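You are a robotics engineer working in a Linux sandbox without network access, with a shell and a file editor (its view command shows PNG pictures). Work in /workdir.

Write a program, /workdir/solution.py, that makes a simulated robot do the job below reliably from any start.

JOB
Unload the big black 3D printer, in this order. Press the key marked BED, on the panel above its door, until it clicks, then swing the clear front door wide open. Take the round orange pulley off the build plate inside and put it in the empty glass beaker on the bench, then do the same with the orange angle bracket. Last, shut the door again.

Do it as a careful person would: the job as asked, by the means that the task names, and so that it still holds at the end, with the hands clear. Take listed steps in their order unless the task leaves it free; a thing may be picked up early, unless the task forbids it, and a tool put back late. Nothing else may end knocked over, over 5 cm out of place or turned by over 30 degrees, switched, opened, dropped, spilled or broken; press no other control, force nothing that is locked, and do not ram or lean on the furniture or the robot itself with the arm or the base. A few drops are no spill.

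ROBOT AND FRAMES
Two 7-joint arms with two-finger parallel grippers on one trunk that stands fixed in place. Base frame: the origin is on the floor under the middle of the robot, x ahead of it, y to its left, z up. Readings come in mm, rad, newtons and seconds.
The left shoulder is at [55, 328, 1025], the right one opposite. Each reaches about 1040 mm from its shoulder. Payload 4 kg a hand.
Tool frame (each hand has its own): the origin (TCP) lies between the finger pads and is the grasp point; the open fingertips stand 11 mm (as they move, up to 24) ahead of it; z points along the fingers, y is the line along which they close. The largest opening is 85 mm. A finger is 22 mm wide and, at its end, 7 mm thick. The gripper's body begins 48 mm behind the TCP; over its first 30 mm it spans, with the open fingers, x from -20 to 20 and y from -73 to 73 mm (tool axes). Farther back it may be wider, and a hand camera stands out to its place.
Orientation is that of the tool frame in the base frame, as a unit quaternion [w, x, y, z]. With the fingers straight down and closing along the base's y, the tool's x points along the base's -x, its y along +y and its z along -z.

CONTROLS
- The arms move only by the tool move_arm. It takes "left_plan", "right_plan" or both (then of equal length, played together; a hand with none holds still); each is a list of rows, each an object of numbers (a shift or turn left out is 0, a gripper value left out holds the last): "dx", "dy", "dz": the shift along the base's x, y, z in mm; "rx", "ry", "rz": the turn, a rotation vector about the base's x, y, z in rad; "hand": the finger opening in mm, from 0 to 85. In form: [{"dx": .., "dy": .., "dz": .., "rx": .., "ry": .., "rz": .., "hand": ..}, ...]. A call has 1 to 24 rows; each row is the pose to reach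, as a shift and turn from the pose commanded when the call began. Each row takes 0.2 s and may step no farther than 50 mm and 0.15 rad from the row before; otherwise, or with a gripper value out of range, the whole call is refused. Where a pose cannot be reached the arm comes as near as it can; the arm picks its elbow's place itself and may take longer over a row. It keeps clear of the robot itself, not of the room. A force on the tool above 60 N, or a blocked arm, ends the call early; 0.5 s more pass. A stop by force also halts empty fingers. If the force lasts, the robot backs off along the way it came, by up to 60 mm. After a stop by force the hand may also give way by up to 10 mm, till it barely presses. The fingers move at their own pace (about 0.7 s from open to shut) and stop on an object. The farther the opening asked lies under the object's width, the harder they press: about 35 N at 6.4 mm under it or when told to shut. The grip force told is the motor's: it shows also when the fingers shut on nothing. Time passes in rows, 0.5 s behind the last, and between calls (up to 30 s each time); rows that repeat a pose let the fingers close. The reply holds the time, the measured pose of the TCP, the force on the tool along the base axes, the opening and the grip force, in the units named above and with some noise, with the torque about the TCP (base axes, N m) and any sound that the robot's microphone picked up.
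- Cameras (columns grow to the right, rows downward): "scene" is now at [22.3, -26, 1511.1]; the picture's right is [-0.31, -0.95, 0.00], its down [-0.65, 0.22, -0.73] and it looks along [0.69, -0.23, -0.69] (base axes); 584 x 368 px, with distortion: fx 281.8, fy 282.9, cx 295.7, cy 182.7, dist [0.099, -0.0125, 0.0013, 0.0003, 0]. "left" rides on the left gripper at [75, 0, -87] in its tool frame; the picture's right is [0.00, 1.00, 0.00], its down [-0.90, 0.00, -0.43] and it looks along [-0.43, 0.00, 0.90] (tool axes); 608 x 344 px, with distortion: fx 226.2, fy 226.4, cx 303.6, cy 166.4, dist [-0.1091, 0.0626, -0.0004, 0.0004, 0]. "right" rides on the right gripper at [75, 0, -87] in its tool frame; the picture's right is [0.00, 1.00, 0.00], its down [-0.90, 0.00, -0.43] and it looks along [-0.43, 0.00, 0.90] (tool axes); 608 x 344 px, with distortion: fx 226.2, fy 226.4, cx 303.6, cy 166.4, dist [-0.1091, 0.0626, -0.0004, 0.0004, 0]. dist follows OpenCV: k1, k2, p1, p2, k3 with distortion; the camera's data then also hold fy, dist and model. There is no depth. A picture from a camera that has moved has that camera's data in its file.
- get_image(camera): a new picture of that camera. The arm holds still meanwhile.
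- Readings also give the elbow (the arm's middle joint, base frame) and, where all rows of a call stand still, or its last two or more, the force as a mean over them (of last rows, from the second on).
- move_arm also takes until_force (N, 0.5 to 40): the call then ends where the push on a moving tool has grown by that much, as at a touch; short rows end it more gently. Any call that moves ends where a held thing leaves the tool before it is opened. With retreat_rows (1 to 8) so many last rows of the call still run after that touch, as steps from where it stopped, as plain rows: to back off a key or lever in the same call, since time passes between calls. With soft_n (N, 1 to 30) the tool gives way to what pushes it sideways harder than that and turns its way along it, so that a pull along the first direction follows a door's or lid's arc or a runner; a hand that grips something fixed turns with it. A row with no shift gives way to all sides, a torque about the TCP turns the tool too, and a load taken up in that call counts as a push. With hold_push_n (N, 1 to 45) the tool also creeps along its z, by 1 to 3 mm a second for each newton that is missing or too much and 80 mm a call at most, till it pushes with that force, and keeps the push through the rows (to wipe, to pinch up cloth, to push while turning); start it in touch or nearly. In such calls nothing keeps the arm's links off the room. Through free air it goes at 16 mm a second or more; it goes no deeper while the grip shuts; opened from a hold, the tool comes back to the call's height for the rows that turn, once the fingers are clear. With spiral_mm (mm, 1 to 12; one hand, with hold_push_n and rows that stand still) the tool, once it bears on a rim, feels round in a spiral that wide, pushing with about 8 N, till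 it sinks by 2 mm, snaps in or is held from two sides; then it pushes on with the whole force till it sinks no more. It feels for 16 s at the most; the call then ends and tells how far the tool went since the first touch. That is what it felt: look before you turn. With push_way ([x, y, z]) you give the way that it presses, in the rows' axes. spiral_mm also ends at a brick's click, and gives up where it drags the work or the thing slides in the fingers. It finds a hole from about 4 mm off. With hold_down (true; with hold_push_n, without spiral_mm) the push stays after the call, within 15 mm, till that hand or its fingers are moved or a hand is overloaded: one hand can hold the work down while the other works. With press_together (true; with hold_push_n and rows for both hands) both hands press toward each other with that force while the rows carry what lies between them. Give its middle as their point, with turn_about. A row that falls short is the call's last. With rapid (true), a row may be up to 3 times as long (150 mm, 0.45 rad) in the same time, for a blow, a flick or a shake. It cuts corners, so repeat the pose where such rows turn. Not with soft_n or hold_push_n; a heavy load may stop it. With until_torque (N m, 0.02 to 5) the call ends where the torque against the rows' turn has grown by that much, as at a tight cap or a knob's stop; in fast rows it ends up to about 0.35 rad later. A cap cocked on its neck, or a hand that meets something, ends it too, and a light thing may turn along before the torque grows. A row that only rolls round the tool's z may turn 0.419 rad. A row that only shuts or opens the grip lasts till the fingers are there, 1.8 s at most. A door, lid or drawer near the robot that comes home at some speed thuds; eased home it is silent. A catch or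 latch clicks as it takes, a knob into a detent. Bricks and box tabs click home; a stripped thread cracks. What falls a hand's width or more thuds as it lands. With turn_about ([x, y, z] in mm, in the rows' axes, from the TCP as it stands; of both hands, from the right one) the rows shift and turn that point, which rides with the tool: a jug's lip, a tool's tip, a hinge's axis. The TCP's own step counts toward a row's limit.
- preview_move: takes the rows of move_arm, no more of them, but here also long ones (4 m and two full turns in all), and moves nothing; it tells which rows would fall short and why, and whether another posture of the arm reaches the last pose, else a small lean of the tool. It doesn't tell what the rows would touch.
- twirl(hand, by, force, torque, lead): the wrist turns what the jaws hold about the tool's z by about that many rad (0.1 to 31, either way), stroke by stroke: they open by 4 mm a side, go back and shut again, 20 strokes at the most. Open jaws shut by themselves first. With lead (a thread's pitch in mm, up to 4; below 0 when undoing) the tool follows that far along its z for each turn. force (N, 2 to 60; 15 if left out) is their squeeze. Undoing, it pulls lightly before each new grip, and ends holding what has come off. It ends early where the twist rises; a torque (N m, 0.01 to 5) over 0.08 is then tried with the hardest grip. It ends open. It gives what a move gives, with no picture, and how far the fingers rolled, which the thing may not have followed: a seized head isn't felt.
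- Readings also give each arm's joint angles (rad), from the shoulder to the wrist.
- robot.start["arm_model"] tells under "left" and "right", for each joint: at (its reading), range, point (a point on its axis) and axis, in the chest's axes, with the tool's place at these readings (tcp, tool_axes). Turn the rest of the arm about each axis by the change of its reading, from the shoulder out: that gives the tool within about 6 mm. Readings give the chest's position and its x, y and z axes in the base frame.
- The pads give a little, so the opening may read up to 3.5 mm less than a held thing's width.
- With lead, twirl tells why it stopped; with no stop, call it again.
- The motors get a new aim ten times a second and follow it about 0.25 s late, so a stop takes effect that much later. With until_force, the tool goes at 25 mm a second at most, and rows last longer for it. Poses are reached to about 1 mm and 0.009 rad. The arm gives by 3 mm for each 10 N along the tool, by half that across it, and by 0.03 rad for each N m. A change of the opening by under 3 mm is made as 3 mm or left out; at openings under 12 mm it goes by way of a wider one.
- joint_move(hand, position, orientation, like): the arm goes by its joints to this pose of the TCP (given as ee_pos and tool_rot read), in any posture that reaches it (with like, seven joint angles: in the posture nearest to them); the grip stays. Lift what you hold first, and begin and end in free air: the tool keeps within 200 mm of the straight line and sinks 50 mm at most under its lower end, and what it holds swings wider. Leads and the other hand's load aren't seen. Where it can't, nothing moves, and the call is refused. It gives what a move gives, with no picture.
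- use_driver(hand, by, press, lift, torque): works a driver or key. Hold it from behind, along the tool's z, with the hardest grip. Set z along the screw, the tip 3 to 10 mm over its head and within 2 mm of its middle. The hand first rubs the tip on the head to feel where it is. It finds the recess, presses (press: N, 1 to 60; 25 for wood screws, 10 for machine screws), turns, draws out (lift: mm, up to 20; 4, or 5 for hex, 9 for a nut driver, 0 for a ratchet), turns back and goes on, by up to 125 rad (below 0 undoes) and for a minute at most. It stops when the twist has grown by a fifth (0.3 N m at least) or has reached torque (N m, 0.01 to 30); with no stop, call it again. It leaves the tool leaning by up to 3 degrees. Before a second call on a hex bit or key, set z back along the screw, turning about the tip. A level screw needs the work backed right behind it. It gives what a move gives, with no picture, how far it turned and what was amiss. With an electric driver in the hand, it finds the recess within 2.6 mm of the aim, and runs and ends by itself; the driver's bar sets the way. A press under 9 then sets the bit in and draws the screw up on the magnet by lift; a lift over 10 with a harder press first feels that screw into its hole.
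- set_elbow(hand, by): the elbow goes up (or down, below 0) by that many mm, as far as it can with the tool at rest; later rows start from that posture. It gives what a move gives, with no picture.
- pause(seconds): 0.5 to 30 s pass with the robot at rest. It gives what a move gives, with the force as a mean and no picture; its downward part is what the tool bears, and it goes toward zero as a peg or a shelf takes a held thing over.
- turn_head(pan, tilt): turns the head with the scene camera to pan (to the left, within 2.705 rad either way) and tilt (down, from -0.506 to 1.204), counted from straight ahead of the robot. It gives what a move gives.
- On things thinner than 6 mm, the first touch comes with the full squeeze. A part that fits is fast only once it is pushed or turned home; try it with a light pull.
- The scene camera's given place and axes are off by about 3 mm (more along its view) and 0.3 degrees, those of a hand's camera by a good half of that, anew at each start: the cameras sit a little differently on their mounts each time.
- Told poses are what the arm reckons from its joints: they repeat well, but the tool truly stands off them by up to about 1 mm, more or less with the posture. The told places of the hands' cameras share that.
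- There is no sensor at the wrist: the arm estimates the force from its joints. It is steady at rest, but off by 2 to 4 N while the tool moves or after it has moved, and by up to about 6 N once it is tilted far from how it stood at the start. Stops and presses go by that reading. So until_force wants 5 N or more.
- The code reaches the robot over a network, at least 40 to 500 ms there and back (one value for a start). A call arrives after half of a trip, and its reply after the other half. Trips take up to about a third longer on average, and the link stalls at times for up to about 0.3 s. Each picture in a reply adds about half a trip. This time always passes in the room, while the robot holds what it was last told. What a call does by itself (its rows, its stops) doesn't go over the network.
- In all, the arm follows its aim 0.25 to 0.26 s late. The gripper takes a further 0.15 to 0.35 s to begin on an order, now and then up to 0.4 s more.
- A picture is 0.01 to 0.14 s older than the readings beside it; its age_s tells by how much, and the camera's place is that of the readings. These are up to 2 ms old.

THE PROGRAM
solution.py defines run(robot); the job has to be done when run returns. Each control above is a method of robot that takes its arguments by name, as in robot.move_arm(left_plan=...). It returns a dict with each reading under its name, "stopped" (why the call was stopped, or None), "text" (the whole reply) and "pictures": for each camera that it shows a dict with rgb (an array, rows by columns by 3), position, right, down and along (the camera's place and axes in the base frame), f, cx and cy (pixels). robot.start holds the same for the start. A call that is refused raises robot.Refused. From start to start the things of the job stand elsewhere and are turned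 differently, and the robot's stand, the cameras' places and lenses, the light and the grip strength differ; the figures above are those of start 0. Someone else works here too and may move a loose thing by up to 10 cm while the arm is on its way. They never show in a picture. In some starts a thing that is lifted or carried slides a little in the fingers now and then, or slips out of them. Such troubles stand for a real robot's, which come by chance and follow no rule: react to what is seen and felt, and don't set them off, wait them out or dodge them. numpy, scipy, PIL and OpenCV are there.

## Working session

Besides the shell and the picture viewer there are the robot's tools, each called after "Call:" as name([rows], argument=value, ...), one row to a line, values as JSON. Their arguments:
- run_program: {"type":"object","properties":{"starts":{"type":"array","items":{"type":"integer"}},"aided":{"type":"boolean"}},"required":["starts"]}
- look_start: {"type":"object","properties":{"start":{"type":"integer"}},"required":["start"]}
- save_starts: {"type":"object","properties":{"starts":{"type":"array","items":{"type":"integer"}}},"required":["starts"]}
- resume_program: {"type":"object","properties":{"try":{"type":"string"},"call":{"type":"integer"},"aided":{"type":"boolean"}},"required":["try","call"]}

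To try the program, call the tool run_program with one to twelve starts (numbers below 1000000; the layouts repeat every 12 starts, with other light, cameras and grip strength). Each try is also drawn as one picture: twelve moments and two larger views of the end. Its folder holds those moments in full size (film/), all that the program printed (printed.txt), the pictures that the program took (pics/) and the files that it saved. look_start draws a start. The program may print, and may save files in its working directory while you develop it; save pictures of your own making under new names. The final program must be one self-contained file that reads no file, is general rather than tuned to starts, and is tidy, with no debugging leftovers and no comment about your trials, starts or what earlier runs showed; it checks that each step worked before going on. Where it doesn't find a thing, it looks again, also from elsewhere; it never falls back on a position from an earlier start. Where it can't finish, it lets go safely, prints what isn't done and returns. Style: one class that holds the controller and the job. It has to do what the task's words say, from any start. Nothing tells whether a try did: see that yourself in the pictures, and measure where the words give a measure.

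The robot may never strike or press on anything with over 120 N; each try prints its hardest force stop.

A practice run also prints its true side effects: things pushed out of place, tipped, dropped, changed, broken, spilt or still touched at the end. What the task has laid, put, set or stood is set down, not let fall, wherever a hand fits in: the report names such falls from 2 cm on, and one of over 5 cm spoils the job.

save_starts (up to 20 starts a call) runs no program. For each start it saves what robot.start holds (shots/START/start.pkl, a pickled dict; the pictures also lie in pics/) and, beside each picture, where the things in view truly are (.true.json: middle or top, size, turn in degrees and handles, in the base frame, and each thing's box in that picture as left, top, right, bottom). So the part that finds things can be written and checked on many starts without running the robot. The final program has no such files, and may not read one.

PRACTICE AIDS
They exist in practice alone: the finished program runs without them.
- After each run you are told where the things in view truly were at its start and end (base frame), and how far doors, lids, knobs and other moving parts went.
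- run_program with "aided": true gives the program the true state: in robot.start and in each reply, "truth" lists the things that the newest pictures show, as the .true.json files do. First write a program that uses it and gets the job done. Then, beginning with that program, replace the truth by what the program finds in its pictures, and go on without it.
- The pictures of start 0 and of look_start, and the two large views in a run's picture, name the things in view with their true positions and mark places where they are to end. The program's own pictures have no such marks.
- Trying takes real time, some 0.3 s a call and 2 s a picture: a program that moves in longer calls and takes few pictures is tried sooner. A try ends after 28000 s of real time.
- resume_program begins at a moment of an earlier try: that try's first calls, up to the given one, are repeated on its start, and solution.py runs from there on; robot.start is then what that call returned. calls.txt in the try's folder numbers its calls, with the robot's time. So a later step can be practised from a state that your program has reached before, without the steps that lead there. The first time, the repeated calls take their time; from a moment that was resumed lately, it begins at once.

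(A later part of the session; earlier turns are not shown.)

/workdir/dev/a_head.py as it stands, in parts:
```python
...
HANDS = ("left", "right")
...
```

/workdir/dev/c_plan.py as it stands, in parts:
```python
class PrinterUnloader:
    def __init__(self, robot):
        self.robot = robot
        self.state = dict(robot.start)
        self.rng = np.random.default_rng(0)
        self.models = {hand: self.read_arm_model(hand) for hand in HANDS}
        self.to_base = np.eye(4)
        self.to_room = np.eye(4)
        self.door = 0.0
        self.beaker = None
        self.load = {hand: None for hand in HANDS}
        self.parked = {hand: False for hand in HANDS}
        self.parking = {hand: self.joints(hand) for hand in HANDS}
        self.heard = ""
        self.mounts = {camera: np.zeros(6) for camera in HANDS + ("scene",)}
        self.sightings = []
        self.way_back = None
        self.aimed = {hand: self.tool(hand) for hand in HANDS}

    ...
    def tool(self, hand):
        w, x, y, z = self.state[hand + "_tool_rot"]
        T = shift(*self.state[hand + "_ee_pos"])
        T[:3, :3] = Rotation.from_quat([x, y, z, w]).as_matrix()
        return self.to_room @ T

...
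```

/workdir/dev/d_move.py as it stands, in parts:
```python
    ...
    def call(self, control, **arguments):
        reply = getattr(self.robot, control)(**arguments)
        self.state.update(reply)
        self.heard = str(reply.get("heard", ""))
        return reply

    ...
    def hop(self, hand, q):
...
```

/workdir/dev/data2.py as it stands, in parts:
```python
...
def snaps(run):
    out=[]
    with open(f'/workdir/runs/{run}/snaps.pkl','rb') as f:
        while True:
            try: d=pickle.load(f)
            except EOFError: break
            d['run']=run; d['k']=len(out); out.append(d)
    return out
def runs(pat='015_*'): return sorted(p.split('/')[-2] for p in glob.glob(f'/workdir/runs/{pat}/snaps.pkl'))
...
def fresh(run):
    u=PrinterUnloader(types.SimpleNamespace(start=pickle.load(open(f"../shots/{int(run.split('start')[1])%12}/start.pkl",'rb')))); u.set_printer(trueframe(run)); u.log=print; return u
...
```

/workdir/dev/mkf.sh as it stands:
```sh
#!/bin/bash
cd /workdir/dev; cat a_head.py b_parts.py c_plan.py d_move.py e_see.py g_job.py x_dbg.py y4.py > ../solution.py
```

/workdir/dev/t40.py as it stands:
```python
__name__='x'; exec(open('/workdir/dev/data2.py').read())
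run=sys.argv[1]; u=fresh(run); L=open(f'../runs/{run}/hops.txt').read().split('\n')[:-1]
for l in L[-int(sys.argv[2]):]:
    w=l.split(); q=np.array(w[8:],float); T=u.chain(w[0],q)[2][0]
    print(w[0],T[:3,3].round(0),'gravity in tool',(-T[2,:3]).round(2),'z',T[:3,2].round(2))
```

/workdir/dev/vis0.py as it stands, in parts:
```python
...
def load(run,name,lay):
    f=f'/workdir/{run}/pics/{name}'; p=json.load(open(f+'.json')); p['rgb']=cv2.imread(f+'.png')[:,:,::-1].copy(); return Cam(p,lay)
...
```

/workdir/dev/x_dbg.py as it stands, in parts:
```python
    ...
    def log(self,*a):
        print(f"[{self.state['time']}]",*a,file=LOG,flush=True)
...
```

View /workdir/pics/t41.png

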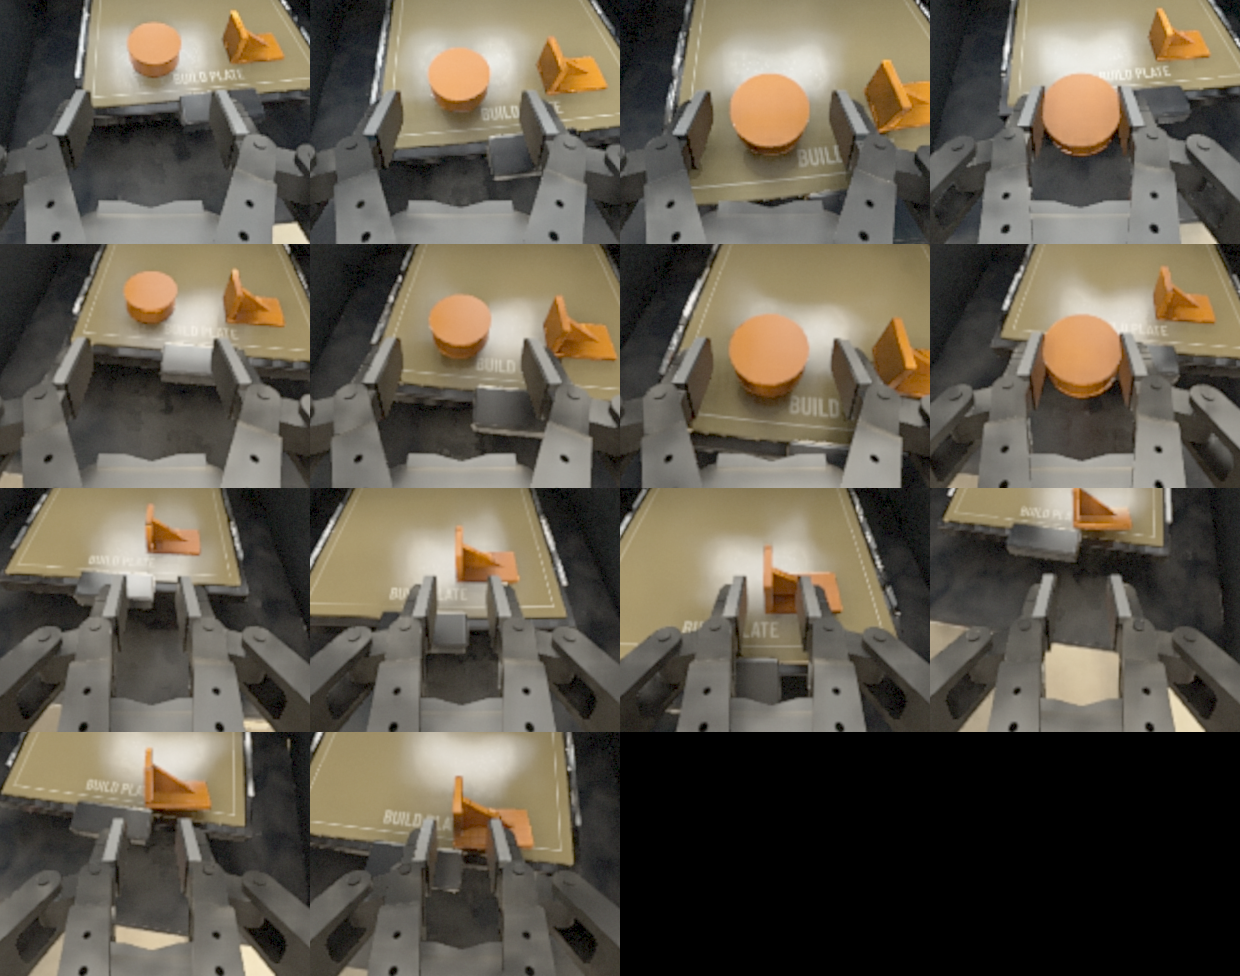

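```bash
cd /workdir/dev; python3 t40.py 023_start124 32 | head -22; grep -n "joint_move" ../runs/023_start124/calls.txt | tail -32 | head -22 | tr '\n' ' '
```

```text
left [   2.  182. 1016.] gravity in tool [-0.65 -0.06  0.76] z [ 0.64 -0.07 -0.76]
left [ -56.  393. 1074.] gravity in tool [-0.86 -0.01  0.51] z [ 0.68  0.52 -0.51]
left [  42.  278. 1271.] gravity in tool [-0.94 -0.27  0.19] z [ 0.92  0.35 -0.19]
left [  24.  187. 1489.] gravity in tool [-0.84 -0.52 -0.14] z [0.97 0.2  0.14]
left [ -72. -120. 1324.] gravity in tool [-0.83 -0.54  0.12] z [ 0.94 -0.32 -0.12]
left [ -50. -171. 1002.] gravity in tool [-0.91 -0.03  0.42] z [ 0.9  -0.07 -0.42]
left [-137. -152. 1202.] gravity in tool [-0.98 -0.05  0.17] z [ 0.95 -0.26 -0.17]
left [ -34. -256. 1132.] gravity in tool [-1.    0.08  0.04] z [ 1.    0.03 -0.04]
left [  24. -239. 1025.] gravity in tool [-0.97  0.16  0.18] z [ 0.98 -0.12 -0.18]
left [  60. -133.  962.] gravity in tool [-0.87 -0.    0.49] z [ 0.87 -0.08 -0.49]
left [   8. -227.  984.] gravity in tool [-0.87  0.09  0.48] z [ 0.83 -0.28 -0.48]
left [ -63. -314. 1019.] gravity in tool [-0.88  0.19  0.44] z [ 0.75 -0.49 -0.44]
left [-151. -389. 1067.] gravity in tool [-0.87  0.3   0.39] z [ 0.62 -0.68 -0.39]
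left [-258. -446. 1123.] gravity in tool [-0.85  0.44  0.3 ] z [ 0.44 -0.85 -0.3 ]
left [-201. -465. 1300.] gravity in tool [-0.78  0.63 -0.  ] z [ 0.49 -0.87  0.  ]
left [ -45. -292. 1375.] gravity in tool [-0.63  0.77 -0.08] z [ 0.74 -0.67  0.08]
left [  43.  -78. 1442.] gravity in tool [-0.49  0.86 -0.15] z [ 0.91 -0.39  0.15]
left [  74.  106. 1415.] gravity in tool [-0.76  0.63 -0.13] z [ 0.98 -0.13  0.13]
left [  50.  281. 1390.] gravity in tool [-0.94  0.32 -0.1 ] z [0.98 0.14 0.1 ]
left [  40.  423. 1273.] gravity in tool [-0.96  0.23  0.13] z [ 0.92  0.38 -0.13]
left [  79.  219. 1360.] gravity in tool [-1.    0.01 -0.09] z [0.99 0.12 0.09]
left [  46.   51. 1426.] gravity in tool [-0.94 -0.22 -0.24] z [ 0.97 -0.05  0.24]
101:101 209.5 s joint_move 106:106 215.7 s joint_move 107:107 217.2 s joint_move 108:108 218.9 s joint_move 109:109 221.2 s joint_move 110:110 224.3 s joint_move 115:115 242.0 s joint_move 123:123 251.4 s joint_move 124:124 253.3 s joint_move 125:125 255.7 s joint_move 137:137 273.4 s joint_move 138:138 274.7 s joint_move 139:139 276.8 s joint_move 140:140 278.2 s joint_move 141:141 279.6 s joint_move 142:142 281.0 s joint_move 143:143 283.2 s joint_move 144:144 286.1 s joint_move 145:145 287.9 s joint_move 146:146 289.5 s joint_move 148:148 293.8 s joint_move 149:149 296.2 s joint_move 
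```

```bash
cd /workdir; cp solution.py dev/sol_023.py; cat > solution.py <<'E'
import numpy as np
from scipy.spatial.transform import Rotation
def run(robot):
    r=robot.get_image(camera='left')
    w,x,y,z=r['left_tool_rot']; R=Rotation.from_quat([x,y,z,w]).as_matrix()
    for t in r['truth']:
        if 'printed' in t['name']: print(r['time'],t['name'],((np.array(t['centre'])-r['left_ee_pos'])@R).round(1),t['tilt'],r['left_finger_gap'],(-R[2]).round(2))
E
```

```text
(no output)
```

Call:
resume_program(try="023_start124", call=145, aided=true)

```text
start 124: the program crashed; ended at 288 s after 1 calls; force stops 0; side effects: old pulley is still touched; picture: runs/024_start124/film.png
truly, at the start (base frame, mm): printer bed key middle [629.0, -17.0, 1213.0], slid to -0.0 (shut 0.0, open 2.0); printer door middle [635.0, -45.0, 1013.0], turned to 0.0 degrees (shut 0.0, open 115.0); printed pulley middle [770.0, 0.0, 924.0], turned -90.0 degrees; lab beaker middle [736.0, 292.0, 857.0], turned -89.0 degrees; printed bracket middle [770.0, -90.0, 931.0], turned -90.0 degrees; laminated sign middle [647.0, -560.0, 1144.0], turned -90.0 degrees; printer stop key middle [629.0, -79.0, 1213.0], slid to -0.0 (shut 0.0, open 2.0); printer start key middle [629.0, -55.0, 1213.0], slid to -0.0 (shut 0.0, open 2.0); card linkage middle [673.0, -529.0, 1271.0], turned -90.0 degrees; printer model key middle [629.0, 29.0, 1213.0], slid to -0.0 (shut 0.0, open 2.0); printer heat key middle [629.0, 6.0, 1213.0], slid to -0.0 (shut 0.0, open 2.0); display hand lead middle [670.0, 340.0, 805.0]
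truly, at the end (base frame, mm): printer bed key middle [629.0, -17.0, 1213.0], slid to -0.0 (shut 0.0, open 2.0); printer door middle [453.0, 204.0, 1013.0], turned to 110.4 degrees (shut 0.0, open 115.0); printed pulley middle [697.0, 427.0, 1378.0], turned -83.0 degrees; lab beaker middle [736.0, 292.0, 857.0], turned -89.0 degrees; printed bracket middle [770.0, -90.0, 931.0], turned -90.0 degrees; printer model key middle [629.0, 29.0, 1213.0], slid to -0.0 (shut 0.0, open 2.0)
truly, parts that move: printer bed key slides from 0 (shut) to 2 (open) mm: -0 at the start, -0 to 1.6 on the way, -0 at the end; printer door turns from 0 (shut) to 115 (open) degrees: 0 at the start, 0 to 110.4 on the way, 110.4 at the end; printer stop key slides from 0 (shut) to 2 (open) mm: -0 at the start, -0 to -0 on the way, -0 at the end; printer start key slides from 0 (shut) to 2 (open) mm: -0 at the start, -0 to -0 on the way, -0 at the end; printer model key slides from 0 (shut) to 2 (open) mm: -0 at the start, -0 to -0 on the way, -0 at the end; printer heat key slides from 0 (shut) to 2 (open) mm: -0 at the start, -0 to -0 on the way, -0 at the end; printer lid turns from 0 (shut) to 100 (open) degrees: -0 at the start, -0 to -0 on the way, -0 at the end; printer gantry slides from -80 (shut) to 120 (open) mm: 120 at the start, 120 to 120 on the way, 120 at the end
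Traceback (most recent call last):
  File "solution.py", line 5, in run
    w,x,y,z=r['left_tool_rot']; R=Rotation.from_quat([x,y,z,w]).as_matrix()
            ~^^^^^^^^^^^^^^^^^
KeyError: 'left_tool_rot'
```

```bash
cd /workdir; cat > solution.py <<'E'
import numpy as np
from scipy.spatial.transform import Rotation
def run(robot):
    r=dict(robot.start); r.update(robot.pause(seconds=0.5)); r.update(robot.get_image(camera='left'))
    w,x,y,z=r['left_tool_rot']; R=Rotation.from_quat([x,y,z,w]).as_matrix()
    for t in r['truth']:
        if 'printed' in t['name']: print(r['time'],t['name'],((np.array(t['centre'])-r['left_ee_pos'])@R).round(1),t['tilt'],r['left_finger_gap'],(-R[2]).round(2))
E
```

```text
(no output)
```

Call:
resume_program(try="023_start124", call=145, aided=true)

```text
start 124: the program ran to its end; ended at 289 s after 2 calls; force stops 0; side effects: old pulley is still touched; picture: runs/025_start124/film.png
truly, at the start (base frame, mm): printer bed key middle [629.0, -17.0, 1213.0], slid to -0.0 (shut 0.0, open 2.0); printer door middle [635.0, -45.0, 1013.0], turned to 0.0 degrees (shut 0.0, open 115.0); printed pulley middle [770.0, 0.0, 924.0], turned -90.0 degrees; lab beaker middle [736.0, 292.0, 857.0], turned -89.0 degrees; printed bracket middle [770.0, -90.0, 931.0], turned -90.0 degrees; laminated sign middle [647.0, -560.0, 1144.0], turned -90.0 degrees; printer stop key middle [629.0, -79.0, 1213.0], slid to -0.0 (shut 0.0, open 2.0); printer start key middle [629.0, -55.0, 1213.0], slid to -0.0 (shut 0.0, open 2.0); card linkage middle [673.0, -529.0, 1271.0], turned -90.0 degrees; printer model key middle [629.0, 29.0, 1213.0], slid to -0.0 (shut 0.0, open 2.0); printer heat key middle [629.0, 6.0, 1213.0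], slid to -0.0 (shut 0.0, open 2.0); display hand lead middle [670.0, 340.0, 805.0]
truly, at the end (base frame, mm): printer bed key middle [629.0, -17.0, 1213.0], slid to -0.0 (shut 0.0, open 2.0); printer door middle [453.0, 204.0, 1013.0], turned to 110.4 degrees (shut 0.0, open 115.0); printed pulley middle [698.0, 426.0, 1378.0], turned -83.0 degrees; lab beaker middle [736.0, 292.0, 857.0], turned -89.0 degrees; printed bracket middle [770.0, -90.0, 931.0], turned -90.0 degrees; printer model key middle [629.0, 29.0, 1213.0], slid to -0.0 (shut 0.0, open 2.0)
truly, parts that move: printer bed key slides from 0 (shut) to 2 (open) mm: -0 at the start, -0 to -0 on the way, -0 at the end; printer door turns from 0 (shut) to 115 (open) degrees: 0 at the start, 0 to 110.4 on the way, 110.4 at the end; printer stop key slides from 0 (shut) to 2 (open) mm: -0 at the start, -0 to -0 on the way, -0 at the end; printer start key slides from 0 (shut) to 2 (open) mm: -0 at the start, -0 to -0 on the way, -0 at the end; printer model key slides from 0 (shut) to 2 (open) mm: -0 at the start, -0 to -0 on the way, -0 at the end; printer heat key slides from 0 (shut) to 2 (open) mm: -0 at the start, -0 to -0 on the way, -0 at the end
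289.0 printed pulley [-13.2   4.2  16.2] 26 40.7 [-0.94  0.32 -0.1 ]
289.0 printed bracket [-263.4  641.6  -33. ] 0 40.7 [-0.94  0.32 -0.1 ]
```

Call:
resume_program(try="023_start124", call=142, aided=true)

```text
start 124: the program ran to its end; ended at 282 s after 2 calls; force stops 0; side effects: old pulley is still touched; picture: runs/026_start124/film.png
truly, at the start (base frame, mm): printer bed key middle [629.0, -17.0, 1213.0], slid to -0.0 (shut 0.0, open 2.0); printer door middle [635.0, -45.0, 1013.0], turned to 0.0 degrees (shut 0.0, open 115.0); printed pulley middle [770.0, 0.0, 924.0], turned -90.0 degrees; lab beaker middle [736.0, 292.0, 857.0], turned -89.0 degrees; printed bracket middle [770.0, -90.0, 931.0], turned -90.0 degrees; laminated sign middle [647.0, -560.0, 1144.0], turned -90.0 degrees; printer stop key middle [629.0, -79.0, 1213.0], slid to -0.0 (shut 0.0, open 2.0); printer start key middle [629.0, -55.0, 1213.0], slid to -0.0 (shut 0.0, open 2.0); card linkage middle [673.0, -529.0, 1271.0], turned -90.0 degrees; printer model key middle [629.0, 29.0, 1213.0], slid to -0.0 (shut 0.0, open 2.0); printer heat key middle [629.0, 6.0, 1213.0], slid to -0.0 (shut 0.0, open 2.0); display hand lead middle [670.0, 340.0, 805.0]
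truly, at the end (base frame, mm): printer door middle [453.0, 204.0, 1013.0], turned to 110.4 degrees (shut 0.0, open 115.0); printed pulley middle [604.0, -157.0, 1367.0], turned -128.0 degrees; lab beaker middle [736.0, 292.0, 857.0], turned -89.0 degrees; printed bracket middle [770.0, -90.0, 931.0], turned -90.0 degrees; printer stop key middle [629.0, -79.0, 1213.0], slid to -0.0 (shut 0.0, open 2.0); printer start key middle [629.0, -55.0, 1213.0], slid to -0.0 (shut 0.0, open 2.0); printer lid middle [927.0, -42.0, 1308.0], turned to -0.0 degrees (shut 0.0, open 100.0); printer gantry middle [954.0, -42.0, 1241.0], slid to 120.0 (shut -80.0, open 120.0); card linkage middle [673.0, -529.0, 1271.0], turned -90.0 degrees; felt crab automaton middle [791.0, -482.0, 1363.0], turned -90.0 degrees; crab claw middle [802.0, -529.0, 1390.0], turned to 0.0 degrees (shut 0.0, open 35.0)
truly, parts that move: printer bed key slides from 0 (shut) to 2 (open) mm: -0 at the start, -0 to 1.6 on the way, -0 at the end; printer door turns from 0 (shut) to 115 (open) degrees: 0 at the start, 0 to 110.4 on the way, 110.4 at the end; printer stop key slides from 0 (shut) to 2 (open) mm: -0 at the start, -0 to -0 on the way, -0 at the end; printer start key slides from 0 (shut) to 2 (open) mm: -0 at the start, -0 to -0 on the way, -0 at the end; printer model key slides from 0 (shut) to 2 (open) mm: -0 at the start, -0 to -0 on the way, -0 at the end; printer heat key slides from 0 (shut) to 2 (open) mm: -0 at the start, -0 to -0 on the way, -0 at the end; printer lid turns from 0 (shut) to 100 (open) degrees: -0 at the start, -0 to -0 on the way, -0 at the end; printer gantry slides from -80 (shut) to 120 (open) mm: 120 at the start, 120 to 120 on the way, 120 at the end
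282.1 printed pulley [-10.8   2.6  18.1] 49 42.5 [-0.63  0.77 -0.08]
282.1 printed bracket [-415.   241.3   60.9] 0 42.5 [-0.63  0.77 -0.08]
```

Call:
resume_program(try="023_start124", call=139, aided=true)

```text
start 124: the program ran to its end; ended at 278 s after 2 calls; force stops 0; side effects: old pulley is still touched; picture: runs/027_start124/film.png
truly, at the start (base frame, mm): printer bed key middle [629.0, -17.0, 1213.0], slid to -0.0 (shut 0.0, open 2.0); printer door middle [635.0, -45.0, 1013.0], turned to 0.0 degrees (shut 0.0, open 115.0); printed pulley middle [770.0, 0.0, 924.0], turned -90.0 degrees; lab beaker middle [736.0, 292.0, 857.0], turned -89.0 degrees; printed bracket middle [770.0, -90.0, 931.0], turned -90.0 degrees; laminated sign middle [647.0, -560.0, 1144.0], turned -90.0 degrees; printer stop key middle [629.0, -79.0, 1213.0], slid to -0.0 (shut 0.0, open 2.0); printer start key middle [629.0, -55.0, 1213.0], slid to -0.0 (shut 0.0, open 2.0); card linkage middle [673.0, -529.0, 1271.0], turned -90.0 degrees; printer model key middle [629.0, 29.0, 1213.0], slid to -0.0 (shut 0.0, open 2.0); printer heat key middle [629.0, 6.0, 1213.0], slid to -0.0 (shut 0.0, open 2.0); display hand lead middle [670.0, 340.0, 805.0]
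truly, at the end (base frame, mm): printer bed key middle [629.0, -17.0, 1213.0], slid to -0.0 (shut 0.0, open 2.0); printer door middle [453.0, 204.0, 1013.0], turned to 110.4 degrees (shut 0.0, open 115.0); printed pulley middle [490.0, -256.0, 1054.0], turned -140.0 degrees; lab beaker middle [736.0, 292.0, 857.0], turned -89.0 degrees; printed bracket middle [770.0, -90.0, 931.0], turned -90.0 degrees; printer stop key middle [629.0, -79.0, 1213.0], slid to -0.0 (shut 0.0, open 2.0); printer start key middle [629.0, -55.0, 1213.0], slid to -0.0 (shut 0.0, open 2.0); printer power switch middle [714.0, -288.0, 899.0], turned to -12.0 degrees (shut -12.0, open 12.0); printer heat key middle [629.0, 6.0, 1213.0], slid to -0.0 (shut 0.0, open 2.0); printer model key middle [629.0, 29.0, 1213.0], slid to -0.0 (shut 0.0, open 2.0); laminated sign middle [647.0, -560.0, 1144.0], turned -90.0 degrees; card linkage middle [673.0, -529.0, 1271.0], turned -90.0 degrees; build plate middle [819.0, -44.0, 918.0], turned -90.0 degrees
truly, parts that move: printer bed key slides from 0 (shut) to 2 (open) mm: -0 at the start, -0 to 1.6 on the way, -0 at the end; printer door turns from 0 (shut) to 115 (open) degrees: 0 at the start, 0 to 110.4 on the way, 110.4 at the end; printer stop key slides from 0 (shut) to 2 (open) mm: -0 at the start, -0 to -0 on the way, -0 at the end; printer start key slides from 0 (shut) to 2 (open) mm: -0 at the start, -0 to -0 on the way, -0 at the end; printer model key slides from 0 (shut) to 2 (open) mm: -0 at the start, -0 to -0 on the way, -0 at the end; printer heat key slides from 0 (shut) to 2 (open) mm: -0 at the start, -0 to -0 on the way, -0 at the end; printer lid turns from 0 (shut) to 100 (open) degrees: -0 at the start, -0 to -0 on the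 way, -0 at the end; printer gantry slides from -80 (shut) to 120 (open) mm: 120 at the start, 120 to 120 on the way, 120 at the end
277.9 printed pulley [-6.6  1.6 17.6] 14 43.2 [-0.87  0.3   0.39]
277.9 printed bracket [-193.5 -270.9  126.7] 0 43.2 [-0.87  0.3   0.39]
```

```bash
cd /workdir; python3 - <<'E'
import glob,re
import numpy as np
for d in sorted(glob.glob('runs/019*')+glob.glob('runs/02[0-3]*')):
    out=[];cur=None
    for l in open(d+'/log.txt'):
        t=float(l[1:l.index(']')]) if l[0]=='[' else 0
        if 'gripped' in l:
            m=re.search(r'gap ([\d.]+) gf ([\d.]+)',l); t0=t; out.append('\n    g%s f%.0f'%(m.group(1),float(m.group(2)))); S=np.zeros(6)
        m=re.search(r'in hand ([\d.]+) \[(.*?)\] \[(.*?)\] ([\d.]+)',l)
        if m:
            S+=np.array((m.group(2)+' '+m.group(3)).split(),float)
            out.append('%.0fs(%.0f,%.0f,%.0f;%.0f°)%s'%(t-t0,*S[:3],S[4],m.group(4) if float(m.group(4))>9 else ''))
    print(d[5:],' '.join(out).replace('\n    ',' || '))
E
```

```text
019_start100  || g43.7 f24 4s(1,1,-3;-5°)43.7 25s(1,1,-1;3°)43.7 29s(2,1,-2;6°)43.7  || g4.7 f22 4s(-12,0,2;6°) 23s(-19,-1,4;13°) 27s(-20,-1,4;8°)
019_start105  || g42.9 f43 4s(3,-1,-4;1°)42.9 31s(3,-1,-4;1°)42.9 37s(3,-1,-4;1°)42.9  || g5.2 f41 6s(2,0,-5;2°) 34s(-2,0,0;-1°) 38s(-0,1,-3;-0°)
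019_start107  || g43.2 f26 4s(3,1,-2;1°)43.2 28s(3,1,-2;1°)43.2 33s(2,2,-1;1°)43.2  || g5.2 f23 4s(3,1,-3;1°) 24s(-1,1,2;0°) 29s(-1,1,2;-1°)
020_start1 
021_start108  || g43.2 f29 4s(3,1,-3;1°)43.2 38s(1,1,1;-1°)43.2 42s(2,1,-1;1°)43.2  || g4.8 f26 4s(3,1,-6;3°) 44s(-3,2,3;-0°) 48s(-4,2,4;-1°)
021_start109  || g43.6 f30 5s(2,1,-2;1°)43.6 27s(-0,1,2;2°)43.6 32s(0,0,2;3°)43.6  || g4.9 f29 4s(3,-0,-5;-1°) 38s(-10,1,3;-10°) 43s(-11,0,3;-8°)
021_start110  || g43.2 f25 4s(1,-0,-2;2°)43.2 25s(1,1,-1;6°)43.2 29s(2,2,-2;10°)42.8  || g4.8 f23 4s(2,-0,-2;1°) 26s(-7,-1,6;-2°) 30s(-9,0,6;-6°)
021_start111  || g43.6 f38 4s(3,-0,-3;2°)43.6 28s(1,1,-0;5°)43.2 33s(2,1,-0;7°)43.2  || g4.8 f35 4s(4,-0,-4;2°) 33s(-3,0,0;-2°) 38s(-5,0,7;0°)
021_start114  || g43.2 f31 4s(2,0,-2;-0°)43.2 27s(3,-0,-1;1°)43.2 31s(2,0,1;6°)43.2  || g4.7 f29 4s(5,1,-8;6°) 35s(-0,1,1;0°) 40s(-2,1,4;-0°)
021_start115  || g43.3 f26 4s(3,0,-3;2°)43.3 33s(1,1,-1;6°)43.3 38s(1,1,-0;6°)43.3  || g4.8 f24 4s(3,0,-4;2°) 36s(-4,-0,0;-8°) 41s(-6,-1,3;-7°)
021_start117  || g43.6 f33 4s(3,2,-3;1°)43.6 25s(2,2,-1;1°)43.6 29s(3,2,-1;5°)43.6  || g4.8 f32 4s(5,1,-8;4°) 31s(3,1,-4;5°) 36s(-1,2,1;-1°)
021_start118  || g43.6 f36 4s(3,2,-5;4°)43.2 32s(-4,5,-4;8°)41.9 37s(-5,4,-3;8°)41.9  || g5.0 f34 4s(0,-0,-6;-0°) 24s(-3,-0,-1;-2°) 28s(-1,1,-5;-2°)
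021_start119  || g43.7 f32 4s(2,1,-2;1°)43.7 32s(1,2,-1;3°)43.7 37s(0,2,1;4°)43.1  || g5.3 f29 4s(2,1,-4;2°) 32s(0,1,-0;1°) 37s(-1,1,-0;1°)
022_start0  || g42.8 f34
022_start1  || g43.2 f36 4s(2,0,-3;0°)43.2 44s(1,0,0;2°)43.2 49s(1,0,1;4°)43.2  || g5.2 f34
022_start11  || g43.2 f35  || g43.5 f34 5s(5,-0,-3;0°)43.5 30s(3,0,-2;2°)43.5 34s(3,0,-1;2°)43.5  || g4.8 f33  || g4.8 f32 5s(1,0,-1;-1°) 40s(0,-0,-0;0°) 44s(-0,-0,0;0°)
022_start2  || g42.8 f24 4s(2,2,-1;2°)42.8
022_start3  || g42.9 f40 4s(0,1,-4;-5°)42.9 32s(-1,1,1;2°)42.9 38s(-1,0,1;0°)42.9  || g4.9 f38 5s(-12,0,0;5°)
022_start6  || g43.2 f41 4s(2,0,-2;1°)43.2 24s(2,0,-0;3°)43.2  || g4.8 f40 4s(3,-0,-3;7°) 26s(-2,0,5;3°)
022_start9  || g43.6 f40 4s(3,0,-3;2°)43.6 22s(1,-0,0;3°)43.6 26s(1,-0,0;4°)43.6  || g4.7 f38  || g4.7 f38 4s(4,1,-3;4°) 45s(1,-0,-0;2°) 49s(-0,0,1;0°)
023_start120  || g43.2 f26 4s(4,-0,-3;1°)43.2 29s(3,-0,-2;1°)42.9 34s(3,0,-2;2°)42.9  || g4.8 f24 4s(2,-1,-3;2°) 50s(-5,0,-4;-12°) 54s(-9,2,2;-8°)
023_start121  || g42.9 f20 5s(3,2,-3;2°)42.9 30s(-1,3,0;7°)42.6 36s(-1,3,0;5°)42.6  || g4.9 f18 5s(4,1,-6;0°) 41s(-5,1,2;-4°) 46s(-7,1,3;-4°)
023_start122  || g43.6 f36 4s(3,-1,-3;3°)43.6 27s(1,0,-2;8°)43.2 32s(2,1,-2;9°)43.2  || g4.8 f33 5s(-0,0,-0;2°) 32s(-6,1,5;-5°) 38s(-7,0,6;-5°)
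023_start123  || g43.5 f25 4s(1,-2,-3;-2°)43.5 23s(-2,-4,-1;10°)42.8 28s(-1,-4,-1;13°)42.8  || g5.1 f23 4s(2,-1,-4;4°) 33s(-8,-0,-4;-10°) 37s(-10,-1,-0;-8°)
023_start124  || g43.6 f38 4s(2,1,-3;3°)43.6
023_start125  || g43.5 f27 4s(2,2,-2;2°)43.5 26s(1,3,0;3°)43.2 30s(1,4,1;5°)43.2  || g5.1 f23  || g5.1 f24
023_start126  || g43.6 f28 4s(2,0,-2;0°)43.6 33s(-2,-1,2;-4°)42.9 37s(-2,-1,1;-6°)42.9  || g4.8 f26 4s(3,-1,-6;-2°) 30s(1,0,3;1°) 34s(0,1,5;2°)
023_start127  || g43.3 f26 4s(2,1,-2;2°)43.3 28s(2,1,-3;7°)42.9 32s(1,1,-1;8°)42.9  || g4.8 f24 4s(3,2,-4;2°) 37s(-6,1,8;-4°) 41s(-6,0,7;-3°)
023_start128  || g43.5 f41 4s(2,-1,-3;3°)43.5 28s(-2,2,1;9°)43.2 32s(-0,2,-0;10°)43.2  || g4.9 f39 4s(1,-1,-4;-4°) 32s(-6,-0,-2;-12°) 37s(-9,1,2;-12°)
023_start129  || g43.7 f42 4s(4,0,-3;2°)43.7 28s(0,1,1;1°)42.5 33s(2,1,1;10°)42.5  || g4.8 f40  || g5.3 f40 4s(4,-0,-6;7°) 24s(-3,-1,-1;-3°) 28s(-5,-0,0;-6°)
023_start130  || g42.5 f42 4s(3,1,-3;2°)42.5 26s(3,1,-0;6°)42.5 31s(2,1,0;6°)42.5  || g4.9 f40 4s(3,1,-6;2°) 20s(-1,1,-0;0°) 24s(-1,1,0;-0°)
023_start131  || g43.6 f28 4s(3,1,-3;0°)43.6 25s(3,1,-3;0°)43.6 30s(-5,1,6;6°)43.6  || g5.2 f26 4s(2,1,-5;2°) 26s(1,0,-2;2°) 30s(1,1,-2;2°)
```

```bash
cd /workdir; awk '$2>283 && $2<296' runs/023_start125/calls.txt | tr '\n' ';'; cat > solution.py <<'E'
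import numpy as np
from scipy.spatial.transform import Rotation
def run(robot):
    r=dict(robot.start)
    def tell(tag):
        r.update(robot.get_image(camera='left'))
        w,x,y,z=r['left_tool_rot']; R=Rotation.from_quat([x,y,z,w]).as_matrix()
        for t in r['truth']:
            if 'bracket' in t['name']: print(tag,r['time'],t['centre'],((np.array(t['centre'])-r['left_ee_pos'])@R).round(1),t['tilt'],t['yaw'],r['left_finger_gap'],r['left_force'],r['left_ee_pos'])
    tell('start')
    for k in range(6):
        r.update(robot.move_arm(left_plan=[{'dz':5}])); tell(str(r['stopped'])[:30])
E
```

```text
153 284.7 s move_arm;154 284.9 s get_image;155 287.3 s move_arm;156 287.4 s get_image;157 288.4 s move_arm;158 290.3 s move_arm;159 292.4 s move_arm;160 293.9 s move_arm;161 295.9 s move_arm;
```

Call:
resume_program(try="023_start125", call=158, aided=true)

```text
start 125: the program ran to its end; ended at 298 s after 13 calls; force stops 0; side effects: old bracket is still touched; picture: runs/028_start125/film.png
truly, at the start (base frame, mm): printer bed key middle [679.0, -67.0, 1213.0], slid to -0.0 (shut 0.0, open 2.0); printer door middle [685.0, -95.0, 1013.0], turned to 0.0 degrees (shut 0.0, open 115.0); printed pulley middle [820.0, -50.0, 924.0], turned -90.0 degrees; lab beaker middle [800.0, 247.0, 857.0], turned -173.0 degrees; printed bracket middle [820.0, -140.0, 931.0], turned -90.0 degrees; printer stop key middle [679.0, -129.0, 1213.0], slid to -0.0 (shut 0.0, open 2.0); printer start key middle [679.0, -105.0, 1213.0], slid to -0.0 (shut 0.0, open 2.0); laminated sign middle [697.0, -610.0, 1144.0], turned -90.0 degrees; printer heat key middle [679.0, -44.0, 1213.0], slid to -0.0 (shut 0.0, open 2.0); printer model key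 middle [679.0, -21.0, 1213.0], slid to -0.0 (shut 0.0, open 2.0)
truly, at the end (base frame, mm): printer bed key middle [679.0, -67.0, 1213.0], slid to -0.0 (shut 0.0, open 2.0); printer door middle [502.0, 153.0, 1013.0], turned to 109.9 degrees (shut 0.0, open 115.0); printed bracket middle [816.0, -142.0, 941.0], turned -88.0 degrees; build plate middle [869.0, -94.0, 918.0], turned -90.0 degrees; three-d printer middle [950.0, -98.0, 1060.0], turned -90.0 degrees; bed carriage middle [955.0, -96.0, 897.0], slid to -0.0 (shut 0.0, open 267.0); printer power switch middle [764.0, -338.0, 899.0], turned to -12.0 degrees (shut -12.0, open 12.0); printer stop key middle [679.0, -129.0, 1213.0], slid to -0.0 (shut 0.0, open 2.0); printer start key middle [679.0, -105.0, 1213.0], slid to -0.0 (shut 0.0, open 2.0); printer heat key middle [679.0, -44.0, 1213.0], slid to -0.0 (shut 0.0, open 2.0); printer model key middle [679.0, -21.0, 1213.0], slid to -0.0 (shut 0.0, open 2.0); printer gantry middle [1004.0, -92.0, 1241.0], slid to 120.0 (shut -80.0, open 120.0); print head middle [1003.0, -214.0, 1233.0], slid to 120.0 (shut -120.0, open 120.0); printer lid middle [977.0, -92.0, 1308.0], turned to -0.0 degrees (shut 0.0, open 100.0); full filament reel middle [1166.0, -86.0, 1205.0], turned -90.0 degrees
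truly, parts that move: printer bed key slides from 0 (shut) to 2 (open) mm: -0 at the start, -0 to 1.7 on the way, -0 at the end; printer door turns from 0 (shut) to 115 (open) degrees: 0 at the start, 0 to 109.9 on the way, 109.9 at the end; printer stop key slides from 0 (shut) to 2 (open) mm: -0 at the start, -0 to -0 on the way, -0 at the end; printer start key slides from 0 (shut) to 2 (open) mm: -0 at the start, -0 to -0 on the way, -0 at the end; printer heat key slides from 0 (shut) to 2 (open) mm: -0 at the start, -0 to -0 on the way, -0 at the end; printer model key slides from 0 (shut) to 2 (open) mm: -0 at the start, -0 to -0 on the way, -0 at the end; printer lid turns from 0 (shut) to 100 (open) degrees: -0 at the start, -0 to -0 on the way, -0 at the end; printer gantry slides from -80 (shut) to 120 (open) mm: 120 at the start, 120 to 120 on the way, 120 at the end
start 290.3 [820.0, -143.0, 932.0] [ 0.9 22.5 33.6] 0 -90.0 5.1 [1.0, 1.9, 1.7] [789.4, -120.2, 945.4]
None 291.4 [820.0, -143.0, 936.0] [ 0.2 22.4 33.8] 0 -90.0 5.1 [1.4, 0.9, 1.2] [789.5, -120.3, 950.1]
None 293.2 [820.0, -143.0, 940.0] [-0.  22.4 34. ] 0 -90.0 5.1 [1.3, 2.3, 1.9] [789.5, -120.2, 954.4]
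None 294.3 [820.0, -143.0, 946.0] [-0.1 22.4 33.9] 0 -90.0 4.8 [0.6, 2.2, 1.9] [789.6, -120.2, 960.4]
None 295.4 [820.0, -143.0, 951.0] [ 0.4 22.5 33.5] 0 -90.0 4.8 [0.4, 1.8, 2.1] [789.7, -120.2, 964.9]
None 296.5 [815.0, -142.0, 936.0] [-19.8  21.8  37.6] 24 -88.0 5.8 [0.5, 2.1, 2.5] [789.6, -119.8, 969.8]
None 297.6 [816.0, -142.0, 942.0] [-19.   21.3  38. ] 24 -88.0 4.8 [0.3, 2.1, 0.9] [789.8, -120.4, 975.3]
```

```bash
cd /workdir; cat > solution.py <<'E'
import numpy as np
from scipy.spatial.transform import Rotation
def run(robot):
    r=dict(robot.start)
    def tell(tag):
        r.update(robot.get_image(camera='left'))
        w,x,y,z=r['left_tool_rot']; R=Rotation.from_quat([x,y,z,w]).as_matrix()
        for t in r['truth']:
            if 'pulley' in t['name']: print(tag,r['time'],((np.array(t['centre'])-r['left_ee_pos'])@R).round(1),t['tilt'],t['yaw'],r['left_finger_gap'],(-R[2]).round(2))
    r.update(robot.pause(seconds=0.5)); tell('start')
    for k in range(5):
        r.update(robot.pause(seconds=5)); tell('rest')
    for k in range(6):
        s=(-1)**k
        r.update(robot.move_arm(left_plan=[{'dz':s*4*i} for i in range(1,21)])); tell('move')
E
```

```text
(no output)
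```

Call:
resume_program(try="023_start124", call=139, aided=true)

```text
start 124: the program ran to its end; ended at 336 s after 24 calls; force stops 0; side effects: old pulley is still touched; picture: runs/029_start124/film.png
truly, at the start (base frame, mm): printer bed key middle [629.0, -17.0, 1213.0], slid to -0.0 (shut 0.0, open 2.0); printer door middle [635.0, -45.0, 1013.0], turned to 0.0 degrees (shut 0.0, open 115.0); printed pulley middle [770.0, 0.0, 924.0], turned -90.0 degrees; lab beaker middle [736.0, 292.0, 857.0], turned -89.0 degrees; printed bracket middle [770.0, -90.0, 931.0], turned -90.0 degrees; laminated sign middle [647.0, -560.0, 1144.0], turned -90.0 degrees; printer stop key middle [629.0, -79.0, 1213.0], slid to -0.0 (shut 0.0, open 2.0); printer start key middle [629.0, -55.0, 1213.0], slid to -0.0 (shut 0.0, open 2.0); card linkage middle [673.0, -529.0, 1271.0], turned -90.0 degrees; printer model key middle [629.0, 29.0, 1213.0], slid to -0.0 (shut 0.0, open 2.0); printer heat key middle [629.0, 6.0, 1213.0], slid to -0.0 (shut 0.0, open 2.0); display hand lead middle [670.0, 340.0, 805.0]
truly, at the end (base frame, mm): printer bed key middle [629.0, -17.0, 1213.0], slid to -0.0 (shut 0.0, open 2.0); printer door middle [453.0, 204.0, 1013.0], turned to 110.4 degrees (shut 0.0, open 115.0); printed pulley middle [489.0, -256.0, 1054.0], turned -140.0 degrees; lab beaker middle [736.0, 292.0, 857.0], turned -89.0 degrees; printed bracket middle [770.0, -90.0, 931.0], turned -90.0 degrees; printer stop key middle [629.0, -79.0, 1213.0], slid to -0.0 (shut 0.0, open 2.0); printer start key middle [629.0, -55.0, 1213.0], slid to -0.0 (shut 0.0, open 2.0); printer power switch middle [714.0, -288.0, 899.0], turned to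 -12.0 degrees (shut -12.0, open 12.0); printer heat key middle [629.0, 6.0, 1213.0], slid to -0.0 (shut 0.0, open 2.0); printer model key middle [629.0, 29.0, 1213.0], slid to -0.0 (shut 0.0, open 2.0); laminated sign middle [647.0, -560.0, 1144.0], turned -90.0 degrees; card linkage middle [673.0, -529.0, 1271.0], turned -90.0 degrees; build plate middle [819.0, -44.0, 918.0], turned -90.0 degrees
truly, parts that move: printer bed key slides from 0 (shut) to 2 (open) mm: -0 at the start, -0 to -0 on the way, -0 at the end; printer door turns from 0 (shut) to 115 (open) degrees: 0 at the start, 0 to 110.4 on the way, 110.4 at the end; printer stop key slides from 0 (shut) to 2 (open) mm: -0 at the start, -0 to -0 on the way, -0 at the end; printer start key slides from 0 (shut) to 2 (open) mm: -0 at the start, -0 to -0 on the way, -0 at the end; printer model key slides from 0 (shut) to 2 (open) mm: -0 at the start, -0 to -0 on the way, -0 at the end; printer heat key slides from 0 (shut) to 2 (open) mm: -0 at the start, -0 to -0 on the way, -0 at the end; front linkage arm turns from -90 (shut) to 90 (open) degrees: -0 at the start, -0 to -0 on the way, -0 at the end; printer power switch turns from -12 (shut) to 12 (open) degrees: -12 at the start, -12 to -12 on the way, -12 at the end
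start 277.9 [-6.6  1.6 17.6] 14 -140.0 43.2 [-0.87  0.3   0.39]
rest 283.7 [-6.6  1.6 17.6] 14 -140.0 43.2 [-0.87  0.3   0.39]
rest 289.4 [-6.6  1.6 17.6] 14 -140.0 43.2 [-0.87  0.3   0.39]
rest 295.2 [-6.6  1.6 17.6] 14 -140.0 43.2 [-0.87  0.3   0.39]
rest 300.9 [-6.6  1.6 17.6] 14 -140.0 43.2 [-0.87  0.3   0.39]
rest 306.7 [-6.6  1.6 17.6] 14 -140.0 43.2 [-0.87  0.3   0.39]
move 311.4 [-6.8  1.4 16.4] 14 -140.0 43.2 [-0.87  0.3   0.39]
move 316.2 [-7.5  1.5 17. ] 14 -140.0 43.2 [-0.87  0.3   0.39]
move 320.9 [-6.9  0.8 16.9] 14 -140.0 43.2 [-0.87  0.3   0.39]
move 326.4 [-6.5  1.6 17. ] 14 -140.0 43.2 [-0.87  0.3   0.39]
move 331.3 [-7.   1.3 16.5] 14 -140.0 43.2 [-0.87  0.3   0.39]
move 336.1 [-6.7  2.4 17.4] 14 -140.0 43.2 [-0.87  0.3   0.39]
```

```bash
cd /workdir; python3 - <<'E'
L=open('runs/023_start124/hops.txt').read().split('\n')[:-1][-32:][10:20]
Q=[[float(x) for x in l.split()[1:8]] for l in L]
src=''.join(open('dev/'+f).read() for f in('a_head.py','b_parts.py','c_plan.py','d_move.py','e_see.py','g_job.py','x_dbg.py'))
src+=f'''
Q=np.array({Q})
def run(robot):
    import pickle
    st=dict(robot.start); 
    if 'arm_model' not in st: st['arm_model']=AM
    robot.start=st
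    u=PrinterUnloader(robot); r=u.state
    def tell(tag):
        u.call('get_image',camera='left'); T=u.tool('left'); R=T[:3,:3]
        for t in r['truth']:
            if 'pulley' in t['name']: print(tag,r['time'],((np.array(t['centre'])-T[:3,3])@R).round(1),'tilt',t['tilt'],'exp %.0f'%np.degrees(np.arccos(R[2]@(0.875,0,-0.485))),r['left_finger_gap'],(-R[2]).round(2))
    tell('start')
    for k in (3,4,5,-1,4,3,2,3,4,5,6,-1,5,4,3,2):
        if k<0: u.call('pause',seconds=10)
        else: u.hop('left',Q[k])
        tell(k)
'''
import pickle
src+='AM='+repr(pickle.load(open('shots/4/start.pkl','rb'))['arm_model'])+'\n'
open('solution.py','w').write(src)
E
cat dev/am.py | cut -c1-200 | head -5
```

```text
ARM_MODEL= {'left': {'at': [-1.89176, -0.34366, -1.36624, 1.56835, -0.3379, 1.63974, -2.62759], 'range': [[-3.05433, 3.05433], [-2.19911, 2.19911], [-3.05433, 3.05433], [0.03491, 2.53073], [-3.05433, 
```

Call:
resume_program(try="023_start124", call=139, aided=true)

```text
start 124: the program ran to its end; ended at 324 s after 33 calls; force stops 0; side effects: old pulley is still touched; picture: runs/030_start124/film.png
truly, at the start (base frame, mm): printer bed key middle [629.0, -17.0, 1213.0], slid to -0.0 (shut 0.0, open 2.0); printer door middle [635.0, -45.0, 1013.0], turned to 0.0 degrees (shut 0.0, open 115.0); printed pulley middle [770.0, 0.0, 924.0], turned -90.0 degrees; lab beaker middle [736.0, 292.0, 857.0], turned -89.0 degrees; printed bracket middle [770.0, -90.0, 931.0], turned -90.0 degrees; laminated sign middle [647.0, -560.0, 1144.0], turned -90.0 degrees; printer stop key middle [629.0, -79.0, 1213.0], slid to -0.0 (shut 0.0, open 2.0); printer start key middle [629.0, -55.0, 1213.0], slid to -0.0 (shut 0.0, open 2.0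); card linkage middle [673.0, -529.0, 1271.0], turned -90.0 degrees; printer model key middle [629.0, 29.0, 1213.0], slid to -0.0 (shut 0.0, open 2.0); printer heat key middle [629.0, 6.0, 1213.0], slid to -0.0 (shut 0.0, open 2.0); display hand lead middle [670.0, 340.0, 805.0]
truly, at the end (base frame, mm): printer bed key middle [629.0, -17.0, 1213.0], slid to -0.0 (shut 0.0, open 2.0); printer door middle [453.0, 204.0, 1013.0], turned to 110.4 degrees (shut 0.0, open 115.0); printed pulley middle [487.0, -254.0, 1049.0], turned -139.0 degrees; lab beaker middle [736.0, 292.0, 857.0], turned -89.0 degrees; printed bracket middle [770.0, -90.0, 931.0], turned -90.0 degrees; printer stop key middle [629.0, -79.0, 1213.0], slid to -0.0 (shut 0.0, open 2.0); printer start key middle [629.0, -55.0, 1213.0], slid to -0.0 (shut 0.0, open 2.0); printer heat key middle [629.0, 6.0, 1213.0], slid to -0.0 (shut 0.0, open 2.0); printer model key middle [629.0, 29.0, 1213.0], slid to -0.0 (shut 0.0, open 2.0); laminated sign middle [647.0, -560.0, 1144.0], turned -90.0 degrees; card linkage middle [673.0, -529.0, 1271.0], turned -90.0 degrees; build plate middle [819.0, -44.0, 918.0], turned -90.0 degrees
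truly, parts that move: printer bed key slides from 0 (shut) to 2 (open) mm: -0 at the start, -0 to -0 on the way, -0 at the end; printer door turns from 0 (shut) to 115 (open) degrees: 0 at the start, 0 to 110.4 on the way, 110.4 at the end; printer stop key slides from 0 (shut) to 2 (open) mm: -0 at the start, -0 to -0 on the way, -0 at the end; printer start key slides from 0 (shut) to 2 (open) mm: -0 at the start, -0 to -0 on the way, -0 at the end; printer model key slides from 0 (shut) to 2 (open) mm: -0 at the start, -0 to -0 on the way, -0 at the end; printer heat key slides from 0 (shut) to 2 (open) mm: -0 at the start, -0 to -0 on the way, -0 at the end; front linkage arm turns from -90 (shut) to 90 (open) degrees: -0 at the start, -0 to -0 on the way, -0 at the end; crab claw turns from 0 (shut) to 35 (open) degrees: 0 at the start, 0 to 0 on the way, 0 at the end
start 276.8 [-6.4  1.5 17.4] tilt 14 exp 18 43.2 [-0.87  0.3   0.39]
3 278.4 [-6.9  1.6 17.3] tilt 23 exp 28 43.2 [-0.84  0.44  0.31]
4 280.1 [-7.3  1.1 17. ] tilt 44 exp 48 43.2 [-0.77  0.63 -0.  ]
5 281.6 [-6.1  2.  17.2] tilt 55 exp 59 43.2 [-0.63  0.77 -0.08]
-1 292.3 [-6.5  1.1 17.4] tilt 55 exp 59 43.2 [-0.63  0.77 -0.08]
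4 294.6 [-8.6  2.2 18.1] tilt 42 exp 48 42.8 [-0.77  0.64 -0.  ]
3 296.9 [-10.2   2.6  18.2] tilt 20 exp 28 42.8 [-0.85  0.44  0.3 ]
2 298.5 [-9.6  2.3 18.1] tilt 11 exp 19 42.8 [-0.87  0.31  0.38]
3 300.7 [-10.1   1.8  17.6] tilt 20 exp 28 42.8 [-0.84  0.44  0.3 ]
4 302.2 [-10.5   1.9  17.6] tilt 39 exp 47 42.8 [-0.78  0.63  0.  ]
5 303.8 [-10.4   2.4  18. ] tilt 49 exp 59 42.5 [-0.63  0.77 -0.08]
6 305.4 [-12.4   1.1  17.4] tilt 58 exp 69 42.5 [-0.49  0.86 -0.15]
-1 316.1 [-11.1   2.9  17.9] tilt 58 exp 69 42.5 [-0.49  0.86 -0.15]
5 317.9 [-11.7   2.4  17. ] tilt 46 exp 59 42.1 [-0.63  0.77 -0.08]
4 319.6 [-11.2   2.5  17.4] tilt 35 exp 48 42.1 [-0.78  0.63 -0.01]
3 321.3 [-11.9   3.1  17. ] tilt 14 exp 28 42.1 [-0.84  0.44  0.3 ]
2 323.6 [-12.4   2.8  16.5] tilt 5 exp 19 42.1 [-0.87  0.31  0.38]
```

```bash
cd /workdir/dev; cat > t42.py <<'E'
__name__='x'; exec(open('/workdir/dev/data2.py').read())
for run in runs('019_*')+runs('021_*')+runs('022_*'):
    u=fresh(run); out=[]
    for d in snaps(run):
        h=d['cam']
        if h in HANDS and d['load'][h] is not None and d['tag'][1] in('pick','place'):
            u.state.update(d['state']); T=u.to_base@u.tool(h)
            c=[(np.linalg.norm(np.array(d['known'][n]['centre'])-T[:3,3]),n) for n in d['seen'] if n in('printed pulley','printed bracket')]
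            if not c: continue
            n=min(c)[1]; p=(np.array(d['known'][n]['centre'])-T[:3,3])@T[:3,:3]
            if d['tag'][1]=='pick': p0=p; out.append('| %s %s(%.0f,%.0f)'%(n[8],h[0],p[0],p[2]))
            else: out.append('%.0f,%.0f,%.0f'%tuple(p-p0))
    print(run,' '.join(out))
E
python3 t42.py
```

```text
019_start100 | p l(-6,19) -1,-1,-1 -1,-0,-1 -0,1,-1 | b l(-15,38) -0,-1,-0 -1,-1,-1 -1,-1,-0
019_start105 | p l(-5,19) 1,-0,0 0,-0,0 -0,0,-0 | b l(1,34) 0,-0,0 0,-0,1 1,-0,0
019_start107 | p l(-6,19) -0,0,-1 -0,0,-0 -0,0,-0 | b l(3,35) -0,-0,-0 0,1,0 -1,1,-0
021_start108 | p r(-5,20) -2,-0,0 -2,-0,1 -2,-1,0 | b r(3,36) 1,2,-1 1,2,-0 1,2,-1
021_start109 | p l(-7,19) 0,1,0 1,1,1 1,0,1 | b l(-1,31) -6,-0,6 -6,0,6 -6,0,6
021_start110 | p l(-6,20) 0,1,-1 -2,1,-1 -1,2,-1 | b l(0,35) -5,-0,2 -6,-1,2 -6,-0,2
021_start111 | p l(-5,19) -0,-1,-0 -0,-0,-1 -0,-0,-0 | b l(3,36) -2,-1,1 -3,-1,3 -4,-1,6
021_start114 | p r(-6,19) 1,1,0 0,1,1 0,-0,0 | b r(1,33) -0,1,1 -0,0,1 -0,0,0
021_start115 | p l(-6,19) 0,0,-1 1,1,-1 -0,1,-1 | b l(1,34) -1,0,-3 -4,-0,-0 -4,0,0
021_start117 | p l(-7,18) 1,0,1 1,0,0 1,1,1 | b l(1,34) 2,-0,-0 2,-1,1 2,-1,-0
021_start118 | p l(-7,17) -7,2,1 -7,2,0 -7,1,1 | b l(-1,34) -0,-1,0 0,0,0 0,-0,1
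021_start119 | p l(-6,20) 0,2,-2 1,1,-1 0,2,-0 | b l(3,36) 1,1,-0 1,0,-1 0,1,-1
022_start0 
022_start1 | p l(-6,19) -1,-0,1 -0,0,1 -0,0,0 -0,-0,1
022_start11 | p l(-5,20) 0,-1,0 -0,-0,-0 -0,0,1 | b l(7,39) -0,-0,-0 -1,-0,-0 -0,-1,0
022_start2 | p l(-6,19)
022_start3 | p l(-7,18) -0,-0,-0 -1,-1,-0 -0,-0,0 | b l(-16,38)
022_start6 | p r(-5,20) -1,-1,0 | b r(2,36) -1,0,-0
022_start9 | p l(-5,20) -1,0,0 -1,0,-0 -0,1,-0 | b l(3,36) -0,0,-1 -0,0,0 0,-0,0
```

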